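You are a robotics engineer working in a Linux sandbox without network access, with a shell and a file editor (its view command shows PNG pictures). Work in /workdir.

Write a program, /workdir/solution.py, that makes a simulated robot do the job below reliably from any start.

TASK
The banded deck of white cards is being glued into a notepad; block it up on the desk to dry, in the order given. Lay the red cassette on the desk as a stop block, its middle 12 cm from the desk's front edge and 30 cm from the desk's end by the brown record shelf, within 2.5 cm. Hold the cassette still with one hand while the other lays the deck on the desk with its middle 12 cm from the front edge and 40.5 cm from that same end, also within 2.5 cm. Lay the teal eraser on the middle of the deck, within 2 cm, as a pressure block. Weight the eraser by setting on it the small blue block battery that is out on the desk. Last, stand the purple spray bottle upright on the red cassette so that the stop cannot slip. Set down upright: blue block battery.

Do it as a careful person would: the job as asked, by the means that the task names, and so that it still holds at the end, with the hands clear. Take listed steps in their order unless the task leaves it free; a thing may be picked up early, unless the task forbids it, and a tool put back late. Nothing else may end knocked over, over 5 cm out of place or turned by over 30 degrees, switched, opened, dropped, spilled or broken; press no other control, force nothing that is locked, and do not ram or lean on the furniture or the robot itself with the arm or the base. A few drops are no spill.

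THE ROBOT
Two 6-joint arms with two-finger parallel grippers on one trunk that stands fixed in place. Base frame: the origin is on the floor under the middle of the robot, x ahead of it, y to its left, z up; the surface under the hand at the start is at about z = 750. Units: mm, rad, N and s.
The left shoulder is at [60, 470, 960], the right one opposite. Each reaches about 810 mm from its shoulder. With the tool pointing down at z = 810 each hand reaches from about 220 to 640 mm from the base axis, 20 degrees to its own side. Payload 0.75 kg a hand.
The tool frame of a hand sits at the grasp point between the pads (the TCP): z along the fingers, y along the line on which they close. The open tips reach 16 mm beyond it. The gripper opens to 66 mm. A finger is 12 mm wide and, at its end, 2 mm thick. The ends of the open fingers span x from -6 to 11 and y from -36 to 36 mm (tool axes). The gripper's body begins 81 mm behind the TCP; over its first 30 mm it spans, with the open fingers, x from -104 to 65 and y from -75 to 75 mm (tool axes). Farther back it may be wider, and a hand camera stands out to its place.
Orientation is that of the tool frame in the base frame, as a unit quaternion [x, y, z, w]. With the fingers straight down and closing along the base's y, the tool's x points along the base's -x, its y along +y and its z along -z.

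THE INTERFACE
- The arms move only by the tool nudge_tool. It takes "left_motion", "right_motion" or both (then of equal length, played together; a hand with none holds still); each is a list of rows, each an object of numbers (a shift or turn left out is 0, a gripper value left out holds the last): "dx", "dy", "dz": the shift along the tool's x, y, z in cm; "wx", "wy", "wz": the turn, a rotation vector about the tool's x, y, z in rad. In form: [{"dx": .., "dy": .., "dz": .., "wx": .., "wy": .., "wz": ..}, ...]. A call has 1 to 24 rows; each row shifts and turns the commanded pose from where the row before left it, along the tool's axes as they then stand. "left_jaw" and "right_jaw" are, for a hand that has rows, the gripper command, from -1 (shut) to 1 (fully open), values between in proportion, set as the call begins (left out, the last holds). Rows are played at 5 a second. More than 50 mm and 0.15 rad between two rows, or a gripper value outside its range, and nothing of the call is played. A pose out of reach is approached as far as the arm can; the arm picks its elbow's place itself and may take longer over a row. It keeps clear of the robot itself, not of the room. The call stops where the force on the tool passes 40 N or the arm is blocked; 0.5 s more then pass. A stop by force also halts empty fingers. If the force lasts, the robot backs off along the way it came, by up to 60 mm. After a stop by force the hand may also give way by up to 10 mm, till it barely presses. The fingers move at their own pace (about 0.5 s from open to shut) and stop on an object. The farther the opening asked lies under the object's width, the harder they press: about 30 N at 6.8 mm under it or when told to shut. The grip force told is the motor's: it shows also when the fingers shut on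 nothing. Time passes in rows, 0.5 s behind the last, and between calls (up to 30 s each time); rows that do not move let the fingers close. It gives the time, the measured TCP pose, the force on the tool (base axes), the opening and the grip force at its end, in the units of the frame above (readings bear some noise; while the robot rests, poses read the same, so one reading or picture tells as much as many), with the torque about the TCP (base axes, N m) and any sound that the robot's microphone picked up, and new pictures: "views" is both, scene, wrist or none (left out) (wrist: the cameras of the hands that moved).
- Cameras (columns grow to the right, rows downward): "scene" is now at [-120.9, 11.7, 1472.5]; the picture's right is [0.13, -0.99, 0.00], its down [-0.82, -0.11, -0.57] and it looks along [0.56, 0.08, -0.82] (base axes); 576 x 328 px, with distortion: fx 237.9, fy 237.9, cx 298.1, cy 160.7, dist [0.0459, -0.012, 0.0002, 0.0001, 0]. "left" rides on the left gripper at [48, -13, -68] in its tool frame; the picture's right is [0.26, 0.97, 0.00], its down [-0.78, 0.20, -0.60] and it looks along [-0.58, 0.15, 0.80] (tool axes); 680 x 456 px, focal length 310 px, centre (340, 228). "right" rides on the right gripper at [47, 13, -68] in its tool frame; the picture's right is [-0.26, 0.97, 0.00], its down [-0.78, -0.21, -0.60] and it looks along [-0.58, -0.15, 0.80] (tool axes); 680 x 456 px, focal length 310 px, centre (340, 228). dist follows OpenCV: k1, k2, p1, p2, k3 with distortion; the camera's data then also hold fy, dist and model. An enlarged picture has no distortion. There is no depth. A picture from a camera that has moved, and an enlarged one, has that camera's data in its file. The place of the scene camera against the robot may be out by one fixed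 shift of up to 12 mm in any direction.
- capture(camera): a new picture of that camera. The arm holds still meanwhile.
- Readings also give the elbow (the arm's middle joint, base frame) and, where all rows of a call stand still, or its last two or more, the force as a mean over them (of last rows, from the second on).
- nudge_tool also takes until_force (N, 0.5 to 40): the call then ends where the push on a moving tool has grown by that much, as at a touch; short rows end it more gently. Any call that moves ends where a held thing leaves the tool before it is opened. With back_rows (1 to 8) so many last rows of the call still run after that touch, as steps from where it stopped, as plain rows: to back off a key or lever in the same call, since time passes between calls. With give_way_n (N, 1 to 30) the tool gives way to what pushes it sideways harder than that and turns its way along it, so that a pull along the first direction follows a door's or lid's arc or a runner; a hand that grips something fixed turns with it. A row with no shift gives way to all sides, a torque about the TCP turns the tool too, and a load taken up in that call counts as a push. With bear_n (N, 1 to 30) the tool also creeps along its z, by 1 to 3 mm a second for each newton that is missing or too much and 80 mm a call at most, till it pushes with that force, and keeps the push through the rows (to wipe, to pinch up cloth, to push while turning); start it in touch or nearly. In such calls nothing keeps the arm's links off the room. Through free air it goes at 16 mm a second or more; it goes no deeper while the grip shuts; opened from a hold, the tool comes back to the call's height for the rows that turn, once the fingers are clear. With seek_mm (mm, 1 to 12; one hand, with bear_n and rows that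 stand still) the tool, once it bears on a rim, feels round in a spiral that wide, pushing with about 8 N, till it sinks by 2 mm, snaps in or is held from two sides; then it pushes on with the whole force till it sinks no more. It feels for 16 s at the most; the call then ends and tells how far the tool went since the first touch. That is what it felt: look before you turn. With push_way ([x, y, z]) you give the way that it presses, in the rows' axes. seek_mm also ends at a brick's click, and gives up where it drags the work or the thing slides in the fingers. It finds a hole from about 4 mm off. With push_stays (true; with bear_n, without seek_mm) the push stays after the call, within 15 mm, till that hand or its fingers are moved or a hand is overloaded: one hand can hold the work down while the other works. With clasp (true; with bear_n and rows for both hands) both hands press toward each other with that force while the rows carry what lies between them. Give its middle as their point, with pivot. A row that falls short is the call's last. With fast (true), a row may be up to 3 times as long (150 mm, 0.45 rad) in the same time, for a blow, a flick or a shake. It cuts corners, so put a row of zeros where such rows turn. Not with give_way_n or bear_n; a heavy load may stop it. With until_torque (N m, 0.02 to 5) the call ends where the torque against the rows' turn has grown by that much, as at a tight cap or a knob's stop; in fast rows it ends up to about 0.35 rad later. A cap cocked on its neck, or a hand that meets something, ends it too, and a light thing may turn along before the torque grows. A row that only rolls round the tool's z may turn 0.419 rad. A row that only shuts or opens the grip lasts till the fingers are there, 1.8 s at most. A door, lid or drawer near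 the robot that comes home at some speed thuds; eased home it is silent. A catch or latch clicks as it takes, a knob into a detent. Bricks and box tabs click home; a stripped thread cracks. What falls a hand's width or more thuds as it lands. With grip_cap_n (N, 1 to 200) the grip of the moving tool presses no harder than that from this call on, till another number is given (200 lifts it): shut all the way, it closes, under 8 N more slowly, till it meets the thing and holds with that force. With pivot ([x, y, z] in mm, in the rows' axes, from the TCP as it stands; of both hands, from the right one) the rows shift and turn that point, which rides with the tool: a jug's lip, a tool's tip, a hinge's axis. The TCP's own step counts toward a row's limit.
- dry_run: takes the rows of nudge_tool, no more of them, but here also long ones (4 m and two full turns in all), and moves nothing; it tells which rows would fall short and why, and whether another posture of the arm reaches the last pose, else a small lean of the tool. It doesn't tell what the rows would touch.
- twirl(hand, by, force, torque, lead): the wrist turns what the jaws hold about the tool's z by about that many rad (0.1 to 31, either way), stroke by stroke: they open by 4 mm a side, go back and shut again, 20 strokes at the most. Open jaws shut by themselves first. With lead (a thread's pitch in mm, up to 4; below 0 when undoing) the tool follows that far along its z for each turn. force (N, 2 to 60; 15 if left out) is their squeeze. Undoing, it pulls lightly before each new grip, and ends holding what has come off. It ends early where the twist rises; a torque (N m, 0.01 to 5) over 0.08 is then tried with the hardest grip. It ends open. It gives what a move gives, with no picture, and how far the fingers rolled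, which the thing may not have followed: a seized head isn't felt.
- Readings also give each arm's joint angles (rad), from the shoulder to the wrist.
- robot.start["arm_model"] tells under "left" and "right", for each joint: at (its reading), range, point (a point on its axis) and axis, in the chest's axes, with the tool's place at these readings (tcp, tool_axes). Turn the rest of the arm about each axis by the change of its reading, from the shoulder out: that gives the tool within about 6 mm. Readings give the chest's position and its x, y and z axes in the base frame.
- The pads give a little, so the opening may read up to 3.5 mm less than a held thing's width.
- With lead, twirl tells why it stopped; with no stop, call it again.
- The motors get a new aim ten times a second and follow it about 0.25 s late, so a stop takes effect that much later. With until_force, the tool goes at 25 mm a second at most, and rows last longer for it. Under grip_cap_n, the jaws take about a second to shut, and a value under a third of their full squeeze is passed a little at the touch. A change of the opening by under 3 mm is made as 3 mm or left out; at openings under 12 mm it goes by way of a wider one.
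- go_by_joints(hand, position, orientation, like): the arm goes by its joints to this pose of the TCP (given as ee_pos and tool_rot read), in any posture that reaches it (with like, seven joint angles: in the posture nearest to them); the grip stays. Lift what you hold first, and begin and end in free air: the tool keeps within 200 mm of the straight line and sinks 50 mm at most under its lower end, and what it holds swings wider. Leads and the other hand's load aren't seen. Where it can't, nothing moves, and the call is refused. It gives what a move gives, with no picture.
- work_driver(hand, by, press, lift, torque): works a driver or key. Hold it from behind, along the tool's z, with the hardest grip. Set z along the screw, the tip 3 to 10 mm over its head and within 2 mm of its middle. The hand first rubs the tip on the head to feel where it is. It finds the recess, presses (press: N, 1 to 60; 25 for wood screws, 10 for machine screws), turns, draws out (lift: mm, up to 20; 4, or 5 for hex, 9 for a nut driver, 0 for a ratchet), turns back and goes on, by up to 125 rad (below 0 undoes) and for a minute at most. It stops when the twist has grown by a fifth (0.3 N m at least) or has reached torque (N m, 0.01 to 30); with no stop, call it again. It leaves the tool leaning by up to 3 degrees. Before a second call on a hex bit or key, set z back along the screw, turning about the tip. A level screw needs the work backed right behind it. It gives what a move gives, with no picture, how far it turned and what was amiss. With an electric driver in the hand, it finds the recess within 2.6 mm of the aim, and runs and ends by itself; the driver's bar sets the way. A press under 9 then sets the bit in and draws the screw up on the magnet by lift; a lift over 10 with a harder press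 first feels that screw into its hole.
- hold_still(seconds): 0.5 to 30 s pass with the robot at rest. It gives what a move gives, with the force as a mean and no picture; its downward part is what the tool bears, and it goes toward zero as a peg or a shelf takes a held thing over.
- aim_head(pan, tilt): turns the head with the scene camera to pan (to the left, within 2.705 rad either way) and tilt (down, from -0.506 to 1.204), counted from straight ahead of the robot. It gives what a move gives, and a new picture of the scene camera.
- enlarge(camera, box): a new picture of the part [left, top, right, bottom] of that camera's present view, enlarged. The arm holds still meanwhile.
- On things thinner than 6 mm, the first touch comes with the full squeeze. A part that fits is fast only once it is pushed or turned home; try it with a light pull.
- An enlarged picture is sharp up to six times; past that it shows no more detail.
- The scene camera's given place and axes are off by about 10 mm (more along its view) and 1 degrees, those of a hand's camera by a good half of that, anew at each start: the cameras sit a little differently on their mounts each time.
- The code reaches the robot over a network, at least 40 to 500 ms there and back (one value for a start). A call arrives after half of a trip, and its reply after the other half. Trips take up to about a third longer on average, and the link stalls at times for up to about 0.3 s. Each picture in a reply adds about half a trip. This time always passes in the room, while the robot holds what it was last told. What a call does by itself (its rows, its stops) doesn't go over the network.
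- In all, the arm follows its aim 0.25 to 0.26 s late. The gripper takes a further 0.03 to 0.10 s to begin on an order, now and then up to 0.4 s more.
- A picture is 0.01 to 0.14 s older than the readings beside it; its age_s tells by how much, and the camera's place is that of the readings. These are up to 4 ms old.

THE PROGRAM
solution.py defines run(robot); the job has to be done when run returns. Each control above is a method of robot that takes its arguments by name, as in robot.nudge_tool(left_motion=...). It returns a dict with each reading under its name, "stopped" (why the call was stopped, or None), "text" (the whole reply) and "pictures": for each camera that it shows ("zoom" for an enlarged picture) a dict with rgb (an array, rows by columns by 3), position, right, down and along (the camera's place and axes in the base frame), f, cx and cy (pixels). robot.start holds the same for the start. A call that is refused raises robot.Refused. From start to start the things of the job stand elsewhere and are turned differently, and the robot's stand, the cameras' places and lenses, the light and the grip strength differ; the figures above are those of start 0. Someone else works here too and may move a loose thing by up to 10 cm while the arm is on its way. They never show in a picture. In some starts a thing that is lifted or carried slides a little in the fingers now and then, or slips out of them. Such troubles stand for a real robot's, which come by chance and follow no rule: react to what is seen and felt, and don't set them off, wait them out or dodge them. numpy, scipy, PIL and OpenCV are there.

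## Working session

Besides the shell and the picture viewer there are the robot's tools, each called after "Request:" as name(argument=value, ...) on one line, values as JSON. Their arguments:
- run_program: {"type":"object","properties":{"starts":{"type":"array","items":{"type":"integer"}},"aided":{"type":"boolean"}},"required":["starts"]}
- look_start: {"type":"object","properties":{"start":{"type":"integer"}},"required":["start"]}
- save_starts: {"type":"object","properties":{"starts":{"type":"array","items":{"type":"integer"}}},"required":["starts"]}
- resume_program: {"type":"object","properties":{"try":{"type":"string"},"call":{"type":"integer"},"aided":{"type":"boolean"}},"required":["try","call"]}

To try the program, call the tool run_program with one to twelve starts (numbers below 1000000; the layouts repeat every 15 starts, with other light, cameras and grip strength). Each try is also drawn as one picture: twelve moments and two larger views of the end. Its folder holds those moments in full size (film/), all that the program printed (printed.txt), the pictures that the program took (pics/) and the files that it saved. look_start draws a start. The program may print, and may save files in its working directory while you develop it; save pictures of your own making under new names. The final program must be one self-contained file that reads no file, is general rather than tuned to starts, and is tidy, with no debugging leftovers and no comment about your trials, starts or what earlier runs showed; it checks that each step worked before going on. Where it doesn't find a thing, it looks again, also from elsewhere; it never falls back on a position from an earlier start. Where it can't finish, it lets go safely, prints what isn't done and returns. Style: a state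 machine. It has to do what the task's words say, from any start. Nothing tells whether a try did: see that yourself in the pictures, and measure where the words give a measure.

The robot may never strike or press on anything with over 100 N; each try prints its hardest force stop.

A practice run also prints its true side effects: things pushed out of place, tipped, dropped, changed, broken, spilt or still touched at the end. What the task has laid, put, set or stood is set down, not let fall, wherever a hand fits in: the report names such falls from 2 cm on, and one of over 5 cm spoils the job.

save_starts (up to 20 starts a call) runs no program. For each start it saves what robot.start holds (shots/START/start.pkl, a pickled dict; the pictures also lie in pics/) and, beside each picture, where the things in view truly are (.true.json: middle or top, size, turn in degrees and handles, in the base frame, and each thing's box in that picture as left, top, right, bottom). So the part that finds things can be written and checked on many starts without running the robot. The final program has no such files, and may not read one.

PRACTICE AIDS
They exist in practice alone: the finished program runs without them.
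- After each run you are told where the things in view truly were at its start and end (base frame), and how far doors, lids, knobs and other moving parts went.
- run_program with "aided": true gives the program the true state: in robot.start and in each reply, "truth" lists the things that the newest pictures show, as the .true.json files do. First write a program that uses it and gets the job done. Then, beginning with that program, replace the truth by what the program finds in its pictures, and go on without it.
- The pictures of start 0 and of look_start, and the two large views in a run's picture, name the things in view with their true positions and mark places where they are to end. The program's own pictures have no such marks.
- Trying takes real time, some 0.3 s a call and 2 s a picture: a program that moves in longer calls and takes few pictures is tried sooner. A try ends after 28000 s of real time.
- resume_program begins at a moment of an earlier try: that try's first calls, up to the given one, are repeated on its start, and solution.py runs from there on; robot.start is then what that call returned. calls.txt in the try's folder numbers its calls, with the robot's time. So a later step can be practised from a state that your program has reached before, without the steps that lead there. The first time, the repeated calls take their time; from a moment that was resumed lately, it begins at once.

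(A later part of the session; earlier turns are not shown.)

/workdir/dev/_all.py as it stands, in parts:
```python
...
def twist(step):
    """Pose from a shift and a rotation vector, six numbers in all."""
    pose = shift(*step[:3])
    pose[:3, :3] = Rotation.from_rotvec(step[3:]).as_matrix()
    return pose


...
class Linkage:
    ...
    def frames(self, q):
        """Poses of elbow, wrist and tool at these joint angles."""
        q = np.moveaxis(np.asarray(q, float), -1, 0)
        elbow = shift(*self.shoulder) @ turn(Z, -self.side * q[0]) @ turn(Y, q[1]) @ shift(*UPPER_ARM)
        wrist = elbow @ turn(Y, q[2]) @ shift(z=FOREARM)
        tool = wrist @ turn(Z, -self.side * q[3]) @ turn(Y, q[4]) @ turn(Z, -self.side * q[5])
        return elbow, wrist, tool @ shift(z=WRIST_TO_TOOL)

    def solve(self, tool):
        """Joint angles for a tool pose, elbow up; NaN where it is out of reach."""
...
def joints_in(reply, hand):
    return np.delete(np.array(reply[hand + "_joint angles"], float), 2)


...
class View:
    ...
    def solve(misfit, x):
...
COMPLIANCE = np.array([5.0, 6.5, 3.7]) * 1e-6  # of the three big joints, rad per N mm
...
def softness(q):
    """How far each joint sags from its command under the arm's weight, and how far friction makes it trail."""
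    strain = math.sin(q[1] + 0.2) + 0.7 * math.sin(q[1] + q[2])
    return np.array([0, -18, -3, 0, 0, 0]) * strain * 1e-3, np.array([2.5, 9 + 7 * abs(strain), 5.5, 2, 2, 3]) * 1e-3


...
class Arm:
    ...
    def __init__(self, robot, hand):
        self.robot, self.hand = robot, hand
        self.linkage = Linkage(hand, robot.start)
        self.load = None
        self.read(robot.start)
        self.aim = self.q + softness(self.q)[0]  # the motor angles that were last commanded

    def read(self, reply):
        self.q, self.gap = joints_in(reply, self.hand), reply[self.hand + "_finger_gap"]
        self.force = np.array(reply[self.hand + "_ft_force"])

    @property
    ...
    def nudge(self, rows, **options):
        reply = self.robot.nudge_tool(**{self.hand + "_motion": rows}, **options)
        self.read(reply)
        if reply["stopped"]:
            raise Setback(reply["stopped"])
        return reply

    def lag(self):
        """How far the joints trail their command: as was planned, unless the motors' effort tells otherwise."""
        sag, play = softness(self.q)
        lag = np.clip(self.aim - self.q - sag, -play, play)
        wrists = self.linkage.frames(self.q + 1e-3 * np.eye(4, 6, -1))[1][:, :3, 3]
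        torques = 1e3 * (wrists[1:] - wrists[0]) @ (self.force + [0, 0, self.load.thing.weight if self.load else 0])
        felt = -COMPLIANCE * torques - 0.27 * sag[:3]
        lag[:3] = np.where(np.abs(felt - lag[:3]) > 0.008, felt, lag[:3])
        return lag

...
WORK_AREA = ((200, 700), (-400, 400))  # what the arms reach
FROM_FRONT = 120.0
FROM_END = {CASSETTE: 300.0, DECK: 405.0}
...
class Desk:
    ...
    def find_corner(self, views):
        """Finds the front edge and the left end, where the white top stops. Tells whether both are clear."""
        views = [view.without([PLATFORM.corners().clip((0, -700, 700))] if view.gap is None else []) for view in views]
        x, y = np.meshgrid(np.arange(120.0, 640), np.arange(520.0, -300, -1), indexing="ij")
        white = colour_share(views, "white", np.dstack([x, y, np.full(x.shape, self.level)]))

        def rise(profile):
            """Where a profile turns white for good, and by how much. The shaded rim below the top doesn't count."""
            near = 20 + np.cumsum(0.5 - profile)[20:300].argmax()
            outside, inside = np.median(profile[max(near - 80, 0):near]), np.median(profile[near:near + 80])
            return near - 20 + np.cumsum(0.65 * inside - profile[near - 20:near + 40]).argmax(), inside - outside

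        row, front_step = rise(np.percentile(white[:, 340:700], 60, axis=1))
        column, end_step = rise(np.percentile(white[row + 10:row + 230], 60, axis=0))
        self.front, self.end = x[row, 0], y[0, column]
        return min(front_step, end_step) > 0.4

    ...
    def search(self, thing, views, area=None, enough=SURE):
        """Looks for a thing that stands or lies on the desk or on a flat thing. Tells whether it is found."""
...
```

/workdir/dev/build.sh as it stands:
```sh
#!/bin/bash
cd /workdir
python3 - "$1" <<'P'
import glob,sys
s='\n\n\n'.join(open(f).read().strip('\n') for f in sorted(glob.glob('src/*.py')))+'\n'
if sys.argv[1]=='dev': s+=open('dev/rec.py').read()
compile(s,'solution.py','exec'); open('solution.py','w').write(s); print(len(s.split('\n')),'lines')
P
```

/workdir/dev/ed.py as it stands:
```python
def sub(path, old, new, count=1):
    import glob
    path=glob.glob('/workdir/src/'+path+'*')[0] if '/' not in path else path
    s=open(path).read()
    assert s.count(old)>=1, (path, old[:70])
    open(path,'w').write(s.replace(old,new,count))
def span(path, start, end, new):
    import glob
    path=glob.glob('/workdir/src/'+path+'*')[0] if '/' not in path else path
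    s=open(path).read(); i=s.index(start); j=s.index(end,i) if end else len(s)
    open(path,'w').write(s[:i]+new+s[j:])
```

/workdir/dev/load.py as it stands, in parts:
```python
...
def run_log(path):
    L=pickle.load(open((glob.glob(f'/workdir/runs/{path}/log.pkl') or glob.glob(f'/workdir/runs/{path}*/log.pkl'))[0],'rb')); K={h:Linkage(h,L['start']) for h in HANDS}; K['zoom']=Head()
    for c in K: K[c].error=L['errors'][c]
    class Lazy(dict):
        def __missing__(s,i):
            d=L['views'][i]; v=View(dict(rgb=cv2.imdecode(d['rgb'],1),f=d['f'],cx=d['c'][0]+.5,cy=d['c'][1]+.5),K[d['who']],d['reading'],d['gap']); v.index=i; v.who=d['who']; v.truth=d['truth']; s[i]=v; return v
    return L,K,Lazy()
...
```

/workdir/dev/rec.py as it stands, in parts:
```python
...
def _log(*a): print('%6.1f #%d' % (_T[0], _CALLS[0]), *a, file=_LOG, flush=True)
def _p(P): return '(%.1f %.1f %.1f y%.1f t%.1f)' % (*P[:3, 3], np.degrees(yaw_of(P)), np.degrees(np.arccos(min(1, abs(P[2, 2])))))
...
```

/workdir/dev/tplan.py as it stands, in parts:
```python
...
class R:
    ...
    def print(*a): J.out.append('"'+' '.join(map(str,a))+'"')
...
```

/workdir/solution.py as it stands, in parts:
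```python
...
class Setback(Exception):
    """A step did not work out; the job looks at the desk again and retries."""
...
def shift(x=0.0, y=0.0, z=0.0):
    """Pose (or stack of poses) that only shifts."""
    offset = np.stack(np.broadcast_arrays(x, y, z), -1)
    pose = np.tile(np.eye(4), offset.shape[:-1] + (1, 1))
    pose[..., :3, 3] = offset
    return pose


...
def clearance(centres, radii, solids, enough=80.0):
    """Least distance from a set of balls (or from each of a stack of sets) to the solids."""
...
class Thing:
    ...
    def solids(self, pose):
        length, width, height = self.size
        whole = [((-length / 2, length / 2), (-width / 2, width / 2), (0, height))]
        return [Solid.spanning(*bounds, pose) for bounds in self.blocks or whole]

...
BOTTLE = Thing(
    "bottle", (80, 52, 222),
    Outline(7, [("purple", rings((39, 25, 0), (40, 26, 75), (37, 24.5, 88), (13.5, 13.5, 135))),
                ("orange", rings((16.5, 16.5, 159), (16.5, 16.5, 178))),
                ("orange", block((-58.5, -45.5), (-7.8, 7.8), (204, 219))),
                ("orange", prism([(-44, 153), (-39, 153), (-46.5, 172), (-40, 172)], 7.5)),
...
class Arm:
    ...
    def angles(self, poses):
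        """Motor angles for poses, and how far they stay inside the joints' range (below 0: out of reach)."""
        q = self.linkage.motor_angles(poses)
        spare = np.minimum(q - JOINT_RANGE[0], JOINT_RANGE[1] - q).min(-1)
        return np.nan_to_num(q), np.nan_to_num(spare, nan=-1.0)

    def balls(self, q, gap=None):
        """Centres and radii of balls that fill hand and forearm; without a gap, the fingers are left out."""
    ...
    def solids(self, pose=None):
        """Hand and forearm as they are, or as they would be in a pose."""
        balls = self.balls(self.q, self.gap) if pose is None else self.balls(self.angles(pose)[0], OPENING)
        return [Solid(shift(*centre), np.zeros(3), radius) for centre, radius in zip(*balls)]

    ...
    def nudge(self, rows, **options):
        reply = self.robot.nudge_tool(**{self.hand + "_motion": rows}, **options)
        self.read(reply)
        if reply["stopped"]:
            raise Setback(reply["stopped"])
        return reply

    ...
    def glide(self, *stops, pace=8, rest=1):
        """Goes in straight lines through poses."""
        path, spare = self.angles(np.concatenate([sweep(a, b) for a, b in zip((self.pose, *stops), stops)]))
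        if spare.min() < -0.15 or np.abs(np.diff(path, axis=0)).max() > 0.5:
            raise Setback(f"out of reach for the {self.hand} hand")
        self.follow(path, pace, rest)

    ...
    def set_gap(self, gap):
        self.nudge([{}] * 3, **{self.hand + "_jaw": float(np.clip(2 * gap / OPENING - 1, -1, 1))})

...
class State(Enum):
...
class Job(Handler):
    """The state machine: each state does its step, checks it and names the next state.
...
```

View /workdir/runs/010_start29/film.png

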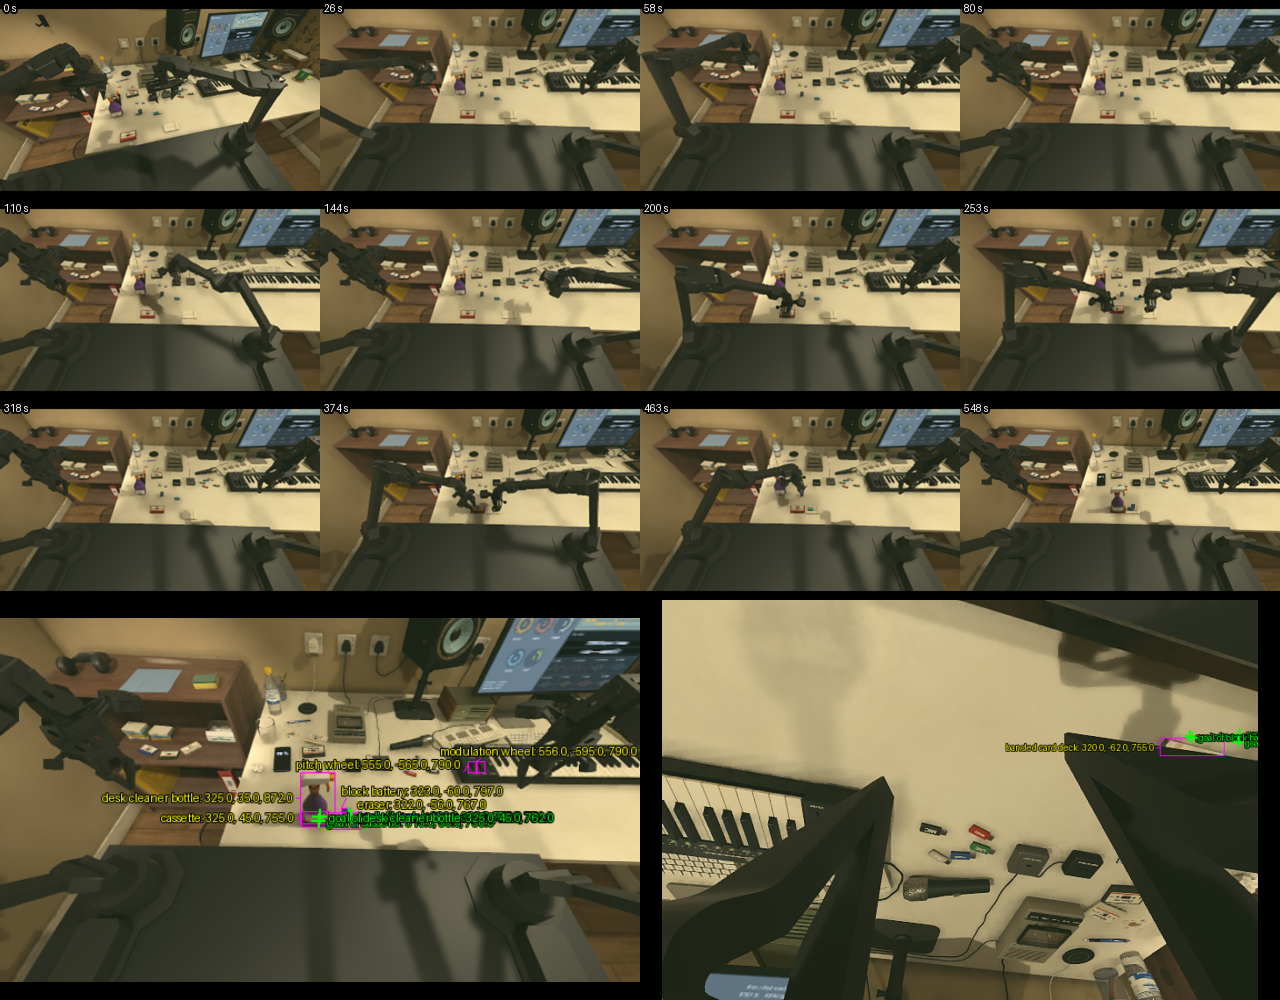

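```bash
cd /workdir; python3 - <<'E'
import glob,re
for f in sorted(glob.glob('/workdir/runs/010_start*/dbg.txt')):
    L=open(f).read().split('\n')
    for i,l in enumerate(L):
        m=re.search(r'glide.*err \[(.*?)\]',l)
        if m and abs(float(m[1].split()[2]))>7.5:
            prev=[x for x in L[:i] if 'glide' in x or 'travel' in x or 'pressed' in x or ' gap ' in x[:20]][-2:]
            print(f[14:26]); [print('   ',x[:165]) for x in prev+[l]]
E
awk '$1>=205 && $1<=262' runs/010_start25/dbg.txt | grep -v "  gap\|find\|view \|watch" | cut -c1-165
```

```text
010_start12/
     410.4 #177   glide right (320.4 -139.0 767.5 y90.3 t0.0) err [-0.1  0.2  1.2] [-0.1  0.2  0.2] dq [ 0. -4.  2.  1. -1.  3.] F [7.3, 7.1, -7.1] gap 66.0
     411.8 #178   gap right 0 57.0 (319.8 -138.5 769.5 y90.6 t0.1)
     413.8 #179   glide right (319.8 -138.5 790.2 y90.6 t0.1) err [4.7 4.6 8.5] [-1.   1.2  0.2] dq [ -2. -16.  -8.  -0.  -4.   2.] F [1.9, 1.4, -10.2] gap 57.0
010_start12/
     603.8 #281   glide left (496.5 105.6 988.8 y66.5 t40.2) err [0.2 0.9 5. ] [-0.7  0.3  0.2] dq [ -0. -15.   9.  -5.  -8.   1.] F [-6.0, 3.0, -12.4] gap 23.9
     607.1 #284   travel left (375.1 41.8 994.2 y90.4 t40.0) err [68.2 37.3 -7.1] q [ 0.56  0.5   1.24  0.73  1.22 -1.38] gap 23.9
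     610.4 #288   glide left (443.1 79.2 1007.8 y76.8 t39.3) err [ 0.2  0.5 -7.9] [ 0.3  0.3 -0.5] dq [-0.  8. 11. -1. -8. -2.] F [3.0, -2.8, -14.1] gap 23.9
010_start21/
     328.9 #143   pressed right (322.8 -100.3 781.6 y-89.6 t0.5) F [2.1, 1.3, 9.3] gap 20.7
     331.1 #144   gap right 54 53.8 (323.0 -100.5 781.6 y-89.6 t0.5)
     333.5 #145   glide right (322.8 -100.7 812.6 y-89.6 t0.5) err [-1.  -0.9 -9.1] [-0.6  0.7 -0. ] dq [-0. 23. -5.  2. -2. -2.] F [1.1, 0.3, -9.9] gap 53.8
010_start21/
     333.5 #145   glide right (322.8 -100.7 812.6 y-89.6 t0.5) err [-1.  -0.9 -9.1] [-0.6  0.7 -0. ] dq [-0. 23. -5.  2. -2. -2.] F [1.1, 0.3, -9.9] gap 53.8
     335.8 #146   gap right 66.0 65.7 (322.1 -101.8 803.4 y-89.4 t0.5)
     339.0 #148   glide right (322.5 -134.6 867.7 y-90.1 t0.0) err [ 2.   2.6 10.5] [ 0.9 -1.4 -0. ] dq [ -1. -24.  -1.   2.  -5.  -3.] F [10.9, 13.4, -5.3] gap 65.7
010_start21/
     383.4 #176   pressed right (325.7 -110.0 810.7 y90.4 t20.2) F [3.7, 1.7, 9.2] gap 16.3
     385.7 #177   gap right 50 50.4 (325.7 -109.2 811.0 y90.5 t20.5)
     388.7 #178   glide right (325.5 -126.0 856.0 y90.5 t20.5) err [-1.4 -1.7 -8.8] [ 0.8 -1.   0. ] dq [ 0. 21. -2. -4.  2. -1.] F [8.4, 9.7, -7.5] gap 50.4
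010_start24/
     333.3 #141   pressed right (374.9 -102.7 781.2 y-89.1 t0.1) F [-3.4, -4.1, 8.4] gap 20.9
     335.6 #142   gap right 54 53.8 (374.9 -102.7 781.2 y-89.1 t0.1)
     338.0 #143   glide right (374.9 -102.6 812.2 y-89.1 t0.1) err [ -3.   -0.2 -10. ] [-0.2  0.5 -0.5] dq [  6.  17.   6.  -4. -14.   0.] F [-0.5, -0.2, -8.6] gap 53.8
010_start24/
     440.1 #205   pressed left (374.9 -5.1 968.8 y90.5 t20.2) F [15.7, -20.7, 5.6] gap 23.7
     442.4 #206   gap left 56 55.7 (375.4 -5.7 969.0 y90.5 t20.4)
     445.6 #207   glide left (374.8 12.4 1017.7 y90.5 t20.4) err [-0.5  1.1 11.5] [-0.6 -1.1  0.2] dq [ -2. -22.   2.   4.  -2.  -3.] F [-2.0, 2.5, -10.0] gap 55.7
010_start24/
     445.6 #207   glide left (374.8 12.4 1017.7 y90.5 t20.4) err [-0.5  1.1 11.5] [-0.6 -1.1  0.2] dq [ -2. -22.   2.   4.  -2.  -3.] F [-2.0, 2.5, -10.0] gap 55.7
     447.8 #208   gap left 66.0 65.7 (375.4 13.4 1028.7 y90.2 t21.6)
     449.8 #210   glide left (375.8 56.5 1038.7 y90.8 t20.0) err [-1.  -0.9 18. ] [-1.2 -1.9  0.6] dq [  1. -27. -10.   5.  -3.  -2.] F [15.8, -18.7, 5.6] gap 65.7
010_start25/
     251.2 #81   pressed left (412.7 52.8 766.7 y89.9 t20.2) F [-0.5, 1.2, 8.9] gap 61.9
     253.3 #82   gap left 66.0 66.1 (412.8 52.5 766.8 y90.0 t20.3)
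     255.7 #83   glide left (413.0 62.9 794.9 y90.0 t20.3) err [ -2.2   2.6 -11.8] [0.4 0.9 0.2] dq [ 1. 20.  4. -6. -9. -4.] F [10.4, -9.9, -7.3] gap 66.1
010_start25/
     601.0 #254   pressed left (416.7 38.9 966.9 y95.1 t10.6) F [21.7, -21.3, 4.2] gap 23.8
     602.7 #255   gap left 56 55.7 (416.8 38.0 969.7 y94.9 t10.9)
     606.0 #256   glide left (415.3 47.8 1020.8 y94.9 t10.9) err [-0.3 -0.8 10.6] [-1.  -1.3  0.3] dq [  1. -21.   4.   1. -12.  -3.] F [4.4, -5.6, -3.8] gap 55.7
010_start26/
     354.1 #158   gap right 58 57.8 (473.9 -6.9 827.8 y12.6 t30.1)
     355.9 #159   glide right (482.6 -6.3 811.5 y14.1 t30.0) err [-1.1 -0.2  0.2] [0. 0. 0.] dq [ 1. -4.  7. -2. -3.  4.] F [-10.9, -14.7, 5.5] gap 57.8
     358.1 #160   glide right (498.1 -2.4 783.8 y14.1 t30.0) err [2.4 2.7 8.6] [0.4 0.8 0.2] dq [ 1. -9. -7. -4.  1.  2.] F [-14.6, -18.2, 4.3] gap 57.8
010_start29/
     210.9 #77   pressed left (320.2 43.6 769.4 y90.1 t0.5) F [-0.1, 1.4, 10.6] gap 62.6
     212.6 #78   gap left 66.0 66.1 (320.1 43.7 768.9 y90.1 t0.5)
     214.8 #79   glide left (320.0 43.9 798.9 y90.1 t0.5) err [-1.9  1.7 -7.7] [0.4 0.8 0.1] dq [ 2. 16. -1. -2.  0.  2.] F [1.6, -2.1, -8.1] gap 66.1
 205.5 #62 refit cassette [21] True (381.9 149.1 748.1 y-90.1 t0.0) true(387.0 148.0 750 y-90 t0) sup 0.91 shown 1.00
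 208.0 #63   glide left (381.9 137.7 794.7 y-90.1 t20.0) err [ 0.7 -2.6  0.7] [0.4 0.2 0.4] dq [ 4.  2. -7. -3. -1. -4.] F [13.5, -16.7, -4.9] gap 66.1
 209.2 #64 refit cassette [22] True (381.3 149.1 748.2 y-90.1 t0.0) true(387.0 148.0 750 y-90 t0) sup 0.90 shown 0.92
 209.2 #64 refit cassette [21, 22] True (381.6 149.2 747.8 y-90.0 t0.1) true(387.0 148.0 750 y-90 t0) sup 0.95 shown 1.92
 209.2 #64 GRASP
 212.1 #65   glide left (367.4 141.7 783.9 y-90.0 t23.7) err [1.9 0.  1.7] [ 0.   0.2 -0.4] dq [-4. -2. -3.  1.  1.  1.] F [10.9, -15.7, -6.3] gap 66.1
 213.7 #66   glide left (367.4 141.7 783.9 y-90.0 t23.7) err [-1.3  0.8 -0.9] [0.1 0.  0.2] dq [ 2. -2.  9. -3. -6.  1.] F [2.2, -1.2, 2.1] gap 66.1
 215.4 #67   glide left (370.2 145.7 772.9 y-90.0 t23.7) err [-0.1 -0.8  1.2] [0.2 0.  0. ] dq [ 2. -2. -0. -3.  1.  2.] F [-2.0, -0.2, 5.7] gap 65.8
 217.2 #68   glide left (383.2 145.6 772.9 y-90.0 t23.7) err [-4.  -0.6  0.7] [-0.   0.1  0.4] dq [ 7. -7. 11.  2. -3. -1.] F [-12.8, 11.1, 6.9] gap 66.1
 218.7 #69 TRULY MOVED cassette [387.0, 148.0, 755.0] -90.0 -> [396.0, 148.0, 755.0] -90.0 0
 218.7 #69   glide left (383.2 145.6 772.9 y-90.0 t23.7) err [4.2 0.4 2.7] [ 0.1  0.3 -0.6] dq [-8. -3. -6.  0.  0. -1.] F [-10.7, 14.4, 3.5] gap 66.1
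 220.3 #70   glide left (383.2 145.6 772.9 y-90.0 t23.7) err [3.4 2.3 0.4] [ 0.  -0.1 -0.6] dq [-8. -0. -1. -3. -1.  4.] F [2.1, -1.1, 5.5] gap 65.5
 223.2 #71   glide left (392.1 148.1 766.2 y-90.0 t19.9) err [-1. -1.  0.] [ 0.2 -0.1  0.3] dq [ 4. -1.  1. -3. -1. -0.] F [-8.0, 10.4, 3.4] gap 66.1
 226.9 #73   glide left (391.3 146.8 787.3 y-90.4 t20.0) err [ 0.6 -0.2 -1.1] [-0.2  0.  -0.1] dq [-2.  5. -6.  3.  3. -1.] F [6.4, -8.1, -7.3] gap 62.2
 228.1 #74 load cassette [-2.4 -1.3  3.1 -0.  -0.   0.2] (390.7 150.0 771.4 y-90.0 t0.1) true(397.0 148.0 770 y-90 t13) gap 62.2
 244.7 #77   travel left (413.7 52.5 783.8 y89.8 t20.0) err [-0.3  1.9 -0.5] q [ 0.76  0.74  1.42  0.39  0.75 -1.05] gap 61.9
 245.8 #78 load cassette [-2.8 -1.5  2.7 -0.  -0.   0.3] (415.4 50.1 768.2 y90.3 t0.4) true(419.0 51.0 767 y90 t14) gap 61.9
 245.8 #78 SET_DOWN
 247.7 #79   glide left (413.5 53.0 771.2 y89.8 t20.0) err [ 1.  -0.5  0.4] [-0.1 -0.2  0.1] dq [-1.  0. -1.  3. -2. -5.] F [3.3, -2.9, 4.5] gap 61.9
 249.3 #80   glide left (413.5 53.0 766.2 y89.8 t20.0) err [-0.9  0.3  0.3] [ 0.3 -0.1  0. ] dq [-1. -1.  1.  6.  5. -6.] F [0.1, 0.0, 6.5] gap 61.9
 251.2 #81   pressed left (412.7 52.8 766.7 y89.9 t20.2) F [-0.5, 1.2, 8.9] gap 61.9
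 255.7 #83 TRULY MOVED cassette [419.0, 50.0, 762.0] 90.0 -> [412.0, 55.0, 755.0] 96.0 0
 255.7 #83   glide left (413.0 62.9 794.9 y90.0 t20.3) err [ -2.2   2.6 -11.8] [0.4 0.9 0.2] dq [ 1. 20.  4. -6. -9. -4.] F [10.4, -9.9, -7.3] gap 66.1
 255.7 #83 CHECK
 260.7 #86   glide left (414.1 79.0 846.9 y90.0 t20.0) err [-0.4  0.9 -1.1] [0.2 0.3 0.1] dq [-0.  2. -0. -3.  4. -1.] F [14.3, -12.6, -5.6] gap 66.1
 261.8 #87 refit cassette [26, 27] True (407.5 55.2 747.8 y95.5 t0.0) true(412.0 55.0 750 y96 t0) sup 0.89 shown 1.67
 261.8 #87 HOLD
```

```bash
cd /workdir; cat > /tmp/n.py <<'E'
exec(open('/workdir/dev/load.py').read())
def show(name,h,t0,t1):
    L,K,V=run_log(name); link=K[h]; qp=None
    for n,kw,r in L['nudges']:
        if n!='nudge_tool' or h+'_motion' not in kw: continue
        q=joints_in(r,h)
        if t0<=r['t']<=t1:
            c0=link.frames(qp+softness(qp)[0])[2]; c=c0
            for row in kw[h+'_motion']: c=c@twist(np.array([row.get(k,0) for k in ('dx','dy','dz','wx','wy','wz')])*[10,10,10,1,1,1])
            w=link.frames(q+1e-3*np.eye(4,6,-1))[1][:,:3,3]
            felt=-COMPLIANCE*(1e3*(w[1:]-w[0])@np.array(r[h+'_ft_force']))-0.27*softness(q)[0][:3]
            print('%.1f'%r['t'],len(kw[h+'_motion']),[k for k in kw if 'motion' not in k],'cmd',((link.solve(c)-link.solve(c0))*1e3).round()[:3],'dq',((q-qp)*1e3).round()[:3],'felt',(felt*1e3).round(),'play',(softness(q)[1][:3]*1e3).round(),r[h+'_ft_force'],r[h+'_ee_pos'][2])
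        qp=q
    print()
show('010_start21','right',324,340)
show('010_start24','left',436,450)
show('010_start12','right',408,416)
show('010_start25','left',248,261)
E
python3 /tmp/n.py
```

```text
324.0 2 ['views'] cmd [0. 0. 0.] dq [0. 0. 0.] felt [ 2. 17. -6.] play [ 2. 18.  6.] [-7.9, -12.0, 2.8] 789.6
325.5 4 [] cmd [ 1. 14. -4.] dq [ 0. 12. -4.] felt [ 1. 23. -2.] play [ 2. 18.  6.] [-6.3, -9.0, 5.1] 785.1
327.1 5 [] cmd [ 0. 12. 12.] dq [ 2. 11.  2.] felt [-1. 22.  9.] play [ 2. 18.  6.] [1.9, 3.4, 5.6] 780.0
328.9 6 ['views', 'bear_n', 'push_way', 'push_stays'] cmd [0. 0. 0.] dq [0. 3. 0.] felt [ 2. 33. 11.] play [ 2. 18.  6.] [2.1, 1.3, 9.3] 778.1
331.1 3 ['right_jaw'] cmd [0. 0. 0.] dq [0. 0. 0.] felt [2. 7. 5.] play [ 2. 18.  6.] [3.1, 3.1, 0.5] 778.1
333.5 9 [] cmd [  1. -88. -21.] dq [  0. -40. -16.] felt [  2. -23.  -7.] play [ 2. 18.  6.] [1.1, 0.3, -9.9] 800.3
335.8 3 ['right_jaw'] cmd [0. 0. 0.] dq [0. 0. 0.] felt [ 3. 10.  4.] play [ 2. 18.  6.] [2.6, 1.6, 1.6] 800.6
336.7 2 ['views'] cmd [0. 0. 0.] dq [0. 0. 0.] felt [2. 5. 2.] play [ 2. 18.  6.] [1.8, 0.9, -0.1] 800.6
339.0 8 [] cmd [ -50. -212.   87.] dq [ -47. -215.   79.] felt [  0. -22.   5.] play [ 2. 17.  6.] [10.9, 13.4, -5.3] 874.6
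340.0 2 ['views'] cmd [0. 0. 0.] dq [-2.  0.  2.] felt [ -1. -18.   6.] play [ 2. 17.  6.] [9.7, 13.1, -4.0] 874.7

437.0 4 [] cmd [ 1.  6. 11.] dq [ 0. -2.  0.] felt [ -0. -32. -13.] play [ 2. 19.  6.] [-2.1, 2.6, -12.9] 976.6
438.4 4 [] cmd [ 1. -2. 31.] dq [ 0. -1. 29.] felt [  0. -38.   2.] play [ 2. 19.  6.] [19.1, -24.6, -1.4] 967.8
440.1 6 ['views', 'bear_n', 'push_way', 'push_stays'] cmd [0. 0. 0.] dq [  0. -13.  32.] felt [-1. -7. 10.] play [ 2. 19.  6.] [15.7, -20.7, 5.6] 967.0
442.4 3 ['left_jaw'] cmd [0. 0. 0.] dq [0. 0. 0.] felt [-1.  4.  7.] play [ 2. 19.  6.] [8.4, -11.6, 4.5] 966.9
445.6 13 [] cmd [-24. -90. -59.] dq [-23. -89. -47.] felt [  0. -20. -10.] play [ 2. 18.  6.] [-2.0, 2.5, -10.0] 1026.7
447.8 3 ['left_jaw'] cmd [0. 0. 0.] dq [0. 0. 2.] felt [-1.  3.  8.] play [ 2. 18.  6.] [9.8, -12.5, 6.9] 1026.5
449.8 6 [] cmd [ -62. -125.  128.] dq [ -59. -132.  118.] felt [ -2. -22.   5.] play [ 2. 18.  6.] [15.8, -18.7, 5.6] 1054.4

409.0 11 [] cmd [ 86. -76. 158.] dq [ 86. -73. 157.] felt [  3. -15.   7.] play [ 2. 17.  6.] [11.0, 10.7, -7.2] 769.6
410.4 4 [] cmd [-3. -5. -3.] dq [ 0. -9.  2.] felt [  2. -14.   3.] play [ 2. 17.  6.] [7.3, 7.1, -7.1] 772.9
411.8 3 ['right_jaw'] cmd [0. 0. 0.] dq [ 2. -2.  0.] felt [ 1.  1. 10.] play [ 2. 17.  6.] [8.2, 8.9, -1.2] 773.3
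413.8 7 [] cmd [ -0. -65. -19.] dq [ -2. -63. -12.] felt [  1. -23.  -6.] play [ 2. 17.  6.] [1.9, 1.4, -10.2] 802.2
414.8 2 ['views'] cmd [0. 0. 0.] dq [0. 0. 0.] felt [  2. -20.  -6.] play [ 2. 17.  6.] [1.4, -0.1, -9.2] 802.6

249.3 4 [] cmd [ 5. 10.  1.] dq [0. 9. 2.] felt [ 0. 28.  7.] play [ 2. 19.  6.] [0.1, 0.0, 6.5] 773.3
251.2 6 ['views', 'bear_n', 'push_way', 'push_stays'] cmd [0. 0. 0.] dq [0. 0. 0.] felt [ 1. 36.  8.] play [ 2. 19.  6.] [-0.5, 1.2, 8.9] 773.1
253.3 3 ['left_jaw'] cmd [0. 0. 0.] dq [0. 0. 0.] felt [-1.  6.  0.] play [ 2. 19.  6.] [-1.1, 0.6, -0.3] 773.2
255.7 8 [] cmd [ -21. -100.   39.] dq [-14. -56.  42.] felt [ -1. -18.   4.] play [ 2. 19.  6.] [10.4, -9.9, -7.3] 789.3
257.0 3 ['left_jaw'] cmd [0. 0. 0.] dq [0. 0. 0.] felt [ -2. -21.   2.] play [ 2. 19.  6.] [9.6, -9.7, -8.2] 789.6
258.2 2 ['views'] cmd [0. 0. 0.] dq [0. 0. 0.] felt [ -2. -20.   2.] play [ 2. 19.  6.] [8.8, -9.4, -8.0] 789.8
260.7 8 [] cmd [ -24. -142.   31.] dq [ -24. -141.   25.] felt [ -0. -21.   6.] play [ 2. 18.  6.] [14.3, -12.6, -5.6] 852.1
```

```bash
cd /workdir; cat > /tmp/e.py <<'E'
exec(open('/workdir/dev/ed.py').read())
sub('40','''        self.force = np.array(reply[self.hand + "_ft_force"])
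''','')
sub('40','''were last commanded
''','''were last commanded
        self.effort = np.zeros(3)  # the force read at the end of the last move, less the load's weight
''')
sub('40','''        self.read(reply)
        if reply["stopped"]:''','''        self.read(reply)
        if any(rows) or "bear_n" in options:
            self.effort = np.add(reply[self.hand + "_ft_force"], (0, 0, self.load.thing.weight if self.load else 0))
        if reply["stopped"]:''')
sub('40','''        torques = 1e3 * (wrists[1:] - wrists[0]) @ (self.force + [0, 0, self.load.thing.weight if self.load else 0])
        felt = -COMPLIANCE * torques - 0.27 * sag[:3]''','''        felt = -COMPLIANCE * (1e3 * (wrists[1:] - wrists[0]) @ self.effort) - 0.27 * sag[:3]''')
sub('50','self.front, self.end = x[row, 0], y[0, column]','self.front, self.end = x[row, 0] - FRONT_RIM, y[0, column]')
sub('50','FROM_FRONT = 120.0','FRONT_RIM = 4.0  # by which the lit top stops short of the front edge\nFROM_FRONT = 120.0')
E
python3 /tmp/e.py; dev/build.sh dev; for s in 12 25 29; do echo == $s; grep -B4 -A16 "SAID CARRY" runs/010_start$s/dbg.txt | grep -v "find\|view " | cut -c1-150; done
```

```text
1822 lines
== 12
 203.0 #67   glide left (336.1 104.5 786.7 y90.1 t10.0) err [ 1.3  0.1 -2.9] [ 0.2  0.1 -0.1] dq [-3.  9. -6.  2. -1. -2.] F [1.2, -2.4, -9.8] gap 62.
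 204.0 #68 load cassette [-1.1  0.1  0.8 -0.   0.  -0. ] (337.6 110.7 768.3 y-89.8 t0.1) true(337.0 109.0 768 y-90 t0) gap 62.6
 206.1 #69 STOPPED stopped in row 5 (left hand): the held thing left the tool; the commanded pose is now the measured one
 206.1 #69 SAID CARRY: stopped in row 5 (left hand): the held thing left the tool; the commanded pose is now the measured one
 206.1 #69 RECOVER
 206.1 #69 PUT_BACK
 208.9 #71   gap left 66.0 65.5 (357.9 67.2 789.7 y90.4 t9.6)
 211.3 #72   glide left (357.7 62.2 819.3 y90.4 t9.6) err [ 0.5  1.2 -1.6] [ 0.  -0.1 -0.2] dq [-3. -1.  8.  1. -9.  1.] F [6.4, -8.4, -7.7] gap 65.5
 212.5 #73   gap left 89.5 65.5 (358.3 63.3 818.1 y90.6 t9.4)
 214.5 #74   glide left (358.0 55.1 867.5 y90.6 t9.4) err [ 0.2  0.7 -0.9] [ 0.   0.4 -0.2] dq [ 0.  4. -3. -3.  5.  3.] F [1.2, -1.0, -9.1] gap 65.5
 214.5 #75 search cassette [24] True (347.0 96.1 749.7 y-90.6 t0.0) true(347.0 95.0 750 y-91 t0) sup 0.77 shown 0.94
 214.5 #75 watch 24 deck 0.88/1.00 eras 0.87/1.00 batt 0.41/0.15 bott 0.16/0.03 cass 0.77/0.94 DOUBT cassette
 221.3 #77   travel left (200.0 420.0 1100.0 y151.4 t0.0) err [-0.4  0.6  0.7] q [ 0.32 -0.69  2.02  0.05  1.81 -0.14] gap 65.5
 221.3 #78 watch 25 deck 0.87/1.00 eras 0.88/1.00 batt 0.81/1.00 bott 0.84/1.00 cass 0.85/1.00 DOUBT cassette
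 221.3 #78 SEEK cassette
== 25
 312.8 #111   glide right (375.2 -205.9 787.5 y89.6 t0.1) err [4.6 3.8 7.4] [-1.1  0.9  0.1] dq [  0. -14.  -8.  -0.  -3.   2.] F [0.1, -1.2, -9.8] ga
 313.9 #112 load deck [-1.2  0.  -0.4 -0.   0.   0. ] (380.4 -197.1 777.0 y-90.5 t1.4) true(385.0 -196.0 777 y-90 t2) gap 56.8
 316.7 #113 STOPPED stopped in row 7 (right hand): the held thing left the tool; the commanded pose is now the measured one
 316.7 #113 SAID CARRY: stopped in row 7 (right hand): the held thing left the tool; the commanded pose is now the measured one
 316.7 #113 RECOVER
 316.7 #113 PUT_BACK
 319.8 #115   gap right 66.0 66.1 (397.9 -135.4 790.2 y89.7 t1.0)
 322.4 #116   glide right (397.5 -135.8 820.2 y89.7 t1.0) err [-0.9 -1.2 -2.7] [ 0.1 -0.2 -0.1] dq [ 0.  3.  5. -2. -3. -0.] F [-1.3, -1.3, -9.4] gap 
 323.8 #117   gap right 90.1 66.1 (397.7 -136.7 819.0 y89.8 t1.0)
 325.9 #118   glide right (397.1 -137.3 869.0 y89.8 t1.0) err [-0.6  0.1 -1.4] [ 0.2 -0.2  0.1] dq [ 1.  3. -1. -0.  1.  2.] F [0.6, 0.2, -9.4] gap 66
 329.2 #119   glide left (404.2 102.8 834.9 y-84.7 t20.6) err [ 2.3 -2.6  2.1] [0.8 0.8 0.2] dq [  2.  -3.   1.   4. -18.  -5.] F [12.0, -11.3, -5.6] 
 330.8 #120   gap left 66.0 66.1 (406.9 101.0 836.9 y-85.0 t21.4)
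 330.8 #121 watch 36 eras 0.57/0.15 batt 0.80/1.00 bott 0.41/0.07 cass 0.89/0.93 deck 0.90/0.88 DOUBT deck
 337.9 #123   travel right (250.0 -450.0 1080.0 y-151.4 t0.0) err [-1.4 -0.7  0.6] q [ 0.1  -0.56  2.01  0.    1.67 -0.49] gap 66.1
 345.1 #125   travel left (200.0 420.0 1100.0 y151.4 t0.0) err [-0.6  1.5  1.8] q [ 0.32 -0.69  2.02  0.04  1.8  -0.2 ] gap 66.1
 345.1 #126 watch 37 eras 0.88/1.00 batt 0.80/1.00 bott 0.71/1.00 cass 0.90/1.00 deck 0.88/1.00 DOUBT deck
 345.1 #126 SEEK deck
== 29
 263.3 #106   glide right (283.7 -179.8 776.0 y89.8 t13.2) err [ 0.1  1.5 -0.2] [-0.2  0.1 -0.2] dq [ 3.  1. -2. -0. -3. -1.] F [10.0, 9.3, -6.9] gap 
 266.1 #107   glide right (279.3 -179.8 768.9 y89.8 t0.0) err [-0.5 -0.4  0.4] [ 0.2  0.  -0. ] dq [-1. -2.  2.  5.  2. -6.] F [7.6, 6.7, -6.2] gap 66
 267.5 #108   gap right 0 57.0 (277.9 -180.0 769.3 y90.2 t0.1)
 269.8 #109 STOPPED stopped in row 7 (right hand): the held thing left the tool; the commanded pose is now the measured one
 269.8 #109 SAID CARRY: stopped in row 7 (right hand): the held thing left the tool; the commanded pose is now the measured one
 269.8 #109 RECOVER
 269.8 #109 PUT_BACK
 272.6 #111   gap right 66.0 65.5 (279.6 -177.4 796.5 y90.3 t1.2)
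 274.8 #112   glide right (279.2 -177.8 826.5 y90.3 t1.2) err [1.7 1.9 0.9] [-0.3  0.2  0.2] dq [ 1.  1. -6. -3. -1.  7.] F [1.4, 1.3, -9.4] gap 65.5
 276.0 #113   gap right 89.5 65.5 (281.0 -175.8 828.1 y90.1 t1.7)
 277.9 #114   glide right (279.9 -176.7 878.1 y90.1 t1.7) err [-1.6  2.2  0.4] [ 0.1  0.  -0.5] dq [ 6.  2. -5.  2.  4. -3.] F [1.0, -0.3, -8.9] gap 6
 281.1 #115   glide left (317.5 97.8 837.7 y-89.2 t20.7) err [ 1.9 -1.5  0.5] [0.4 0.4 0. ] dq [-0.  2. -3.  2. -7. -2.] F [9.3, -12.7, -6.0] gap 30.1
 282.5 #116   gap left 66.0 66.1 (319.2 96.7 838.4 y-89.3 t21.0)
 282.5 #117 watch 35 eras 0.90/0.91 batt 0.81/1.00 bott 0.75/0.45 cass 0.86/0.89 deck 0.87/0.78 DOUBT deck
 289.1 #119   travel right (250.0 -450.0 1080.0 y-151.4 t0.0) err [-0.7  2.  -0.6] q [ 0.09 -0.56  2.03  0.06  1.66 -0.31] gap 65.5
 295.7 #121   travel left (200.0 420.0 1100.0 y151.4 t0.0) err [-0.8 -0.2 -0.1] q [ 0.35 -0.69  2.04  0.01  1.77 -0.18] gap 66.1
 295.7 #122 watch 36 eras 0.82/1.00 batt 0.80/1.00 bott 0.70/1.00 cass 0.88/1.00 deck 0.75/1.00 DOUBT deck
 295.7 #122 SEEK deck
```

```bash
cd /workdir; cat dev/build.sh; cat > dev/scen_drop.py <<'E'

# ======== development scenario: lets a thing fall tilted
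_rng = np.random.default_rng(int(time.time() * 1000) % 100000)
_todo = {t: _rng.integers(0, 3) for t in _DROPS}
_carry = Job.carry
def _dropping(s):
    th, arm = s.way.thing, s.way.arm
    state = _carry(s)
    if th in _todo and s.errand.spots is None:
        _todo[th] -= 1
        if _todo[th] < 0 or state is State.SET_DOWN:
            del _todo[th]
            for k in range(40):
                a = _rng.uniform(0, 6.28); foot = (arm.pose @ arm.load.within)[:3, 3]
                tilt = twist(np.r_[0, 0, 0, _TILT * np.cos(a), _TILT * np.sin(a), 0])
                goal = shift(*foot) @ shift(z=6) @ tilt @ shift(*-foot) @ arm.pose
                if arm.angles(goal)[1] > 0.05 and clearance(*arm.balls(arm.angles(goal)[0], 50), s.solids(arm)) > 5: break
            arm.glide(goal); _log('SAID HOOK drops', th.name, _p(arm.pose @ arm.load.within))
            arm.nudge([{}] * 3, **{arm.hand + '_jaw': 1.0})
            if th is not BOTTLE: arm.glide(shift(z=25) @ arm.pose)
            else: arm.glide(arm.pose @ shift(z=-45))
            arm.set_gap(0)
            raise Setback('hook')
    return state
Job.carry = _dropping
E
cat > dev/build.sh <<'E'
#!/bin/bash
# build.sh [dev [extra python lines] [extra file]]
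cd /workdir
cat src/*.py > solution.py
if [ "$1" = dev ]; then cat dev/rec.py >> solution.py; fi
if [ -n "$2" ]; then echo "$2" >> solution.py; cat dev/$3 >> solution.py; fi
python3 -c "import ast;ast.parse(open('solution.py').read())" && echo $(wc -l < solution.py) lines
E
dev/build.sh dev "_DROPS=[BATTERY]; _TILT=0.6" scen_drop.py
```

```text
#!/bin/bash
cd /workdir
python3 - "$1" <<'P'
import glob,sys
s='\n\n\n'.join(open(f).read().strip('\n') for f in sorted(glob.glob('src/*.py')))+'\n'
if sys.argv[1]=='dev': s+=open('dev/rec.py').read()
compile(s,'solution.py','exec'); open('solution.py','w').write(s); print(len(s.split('\n')),'lines')
P
1841 lines
```

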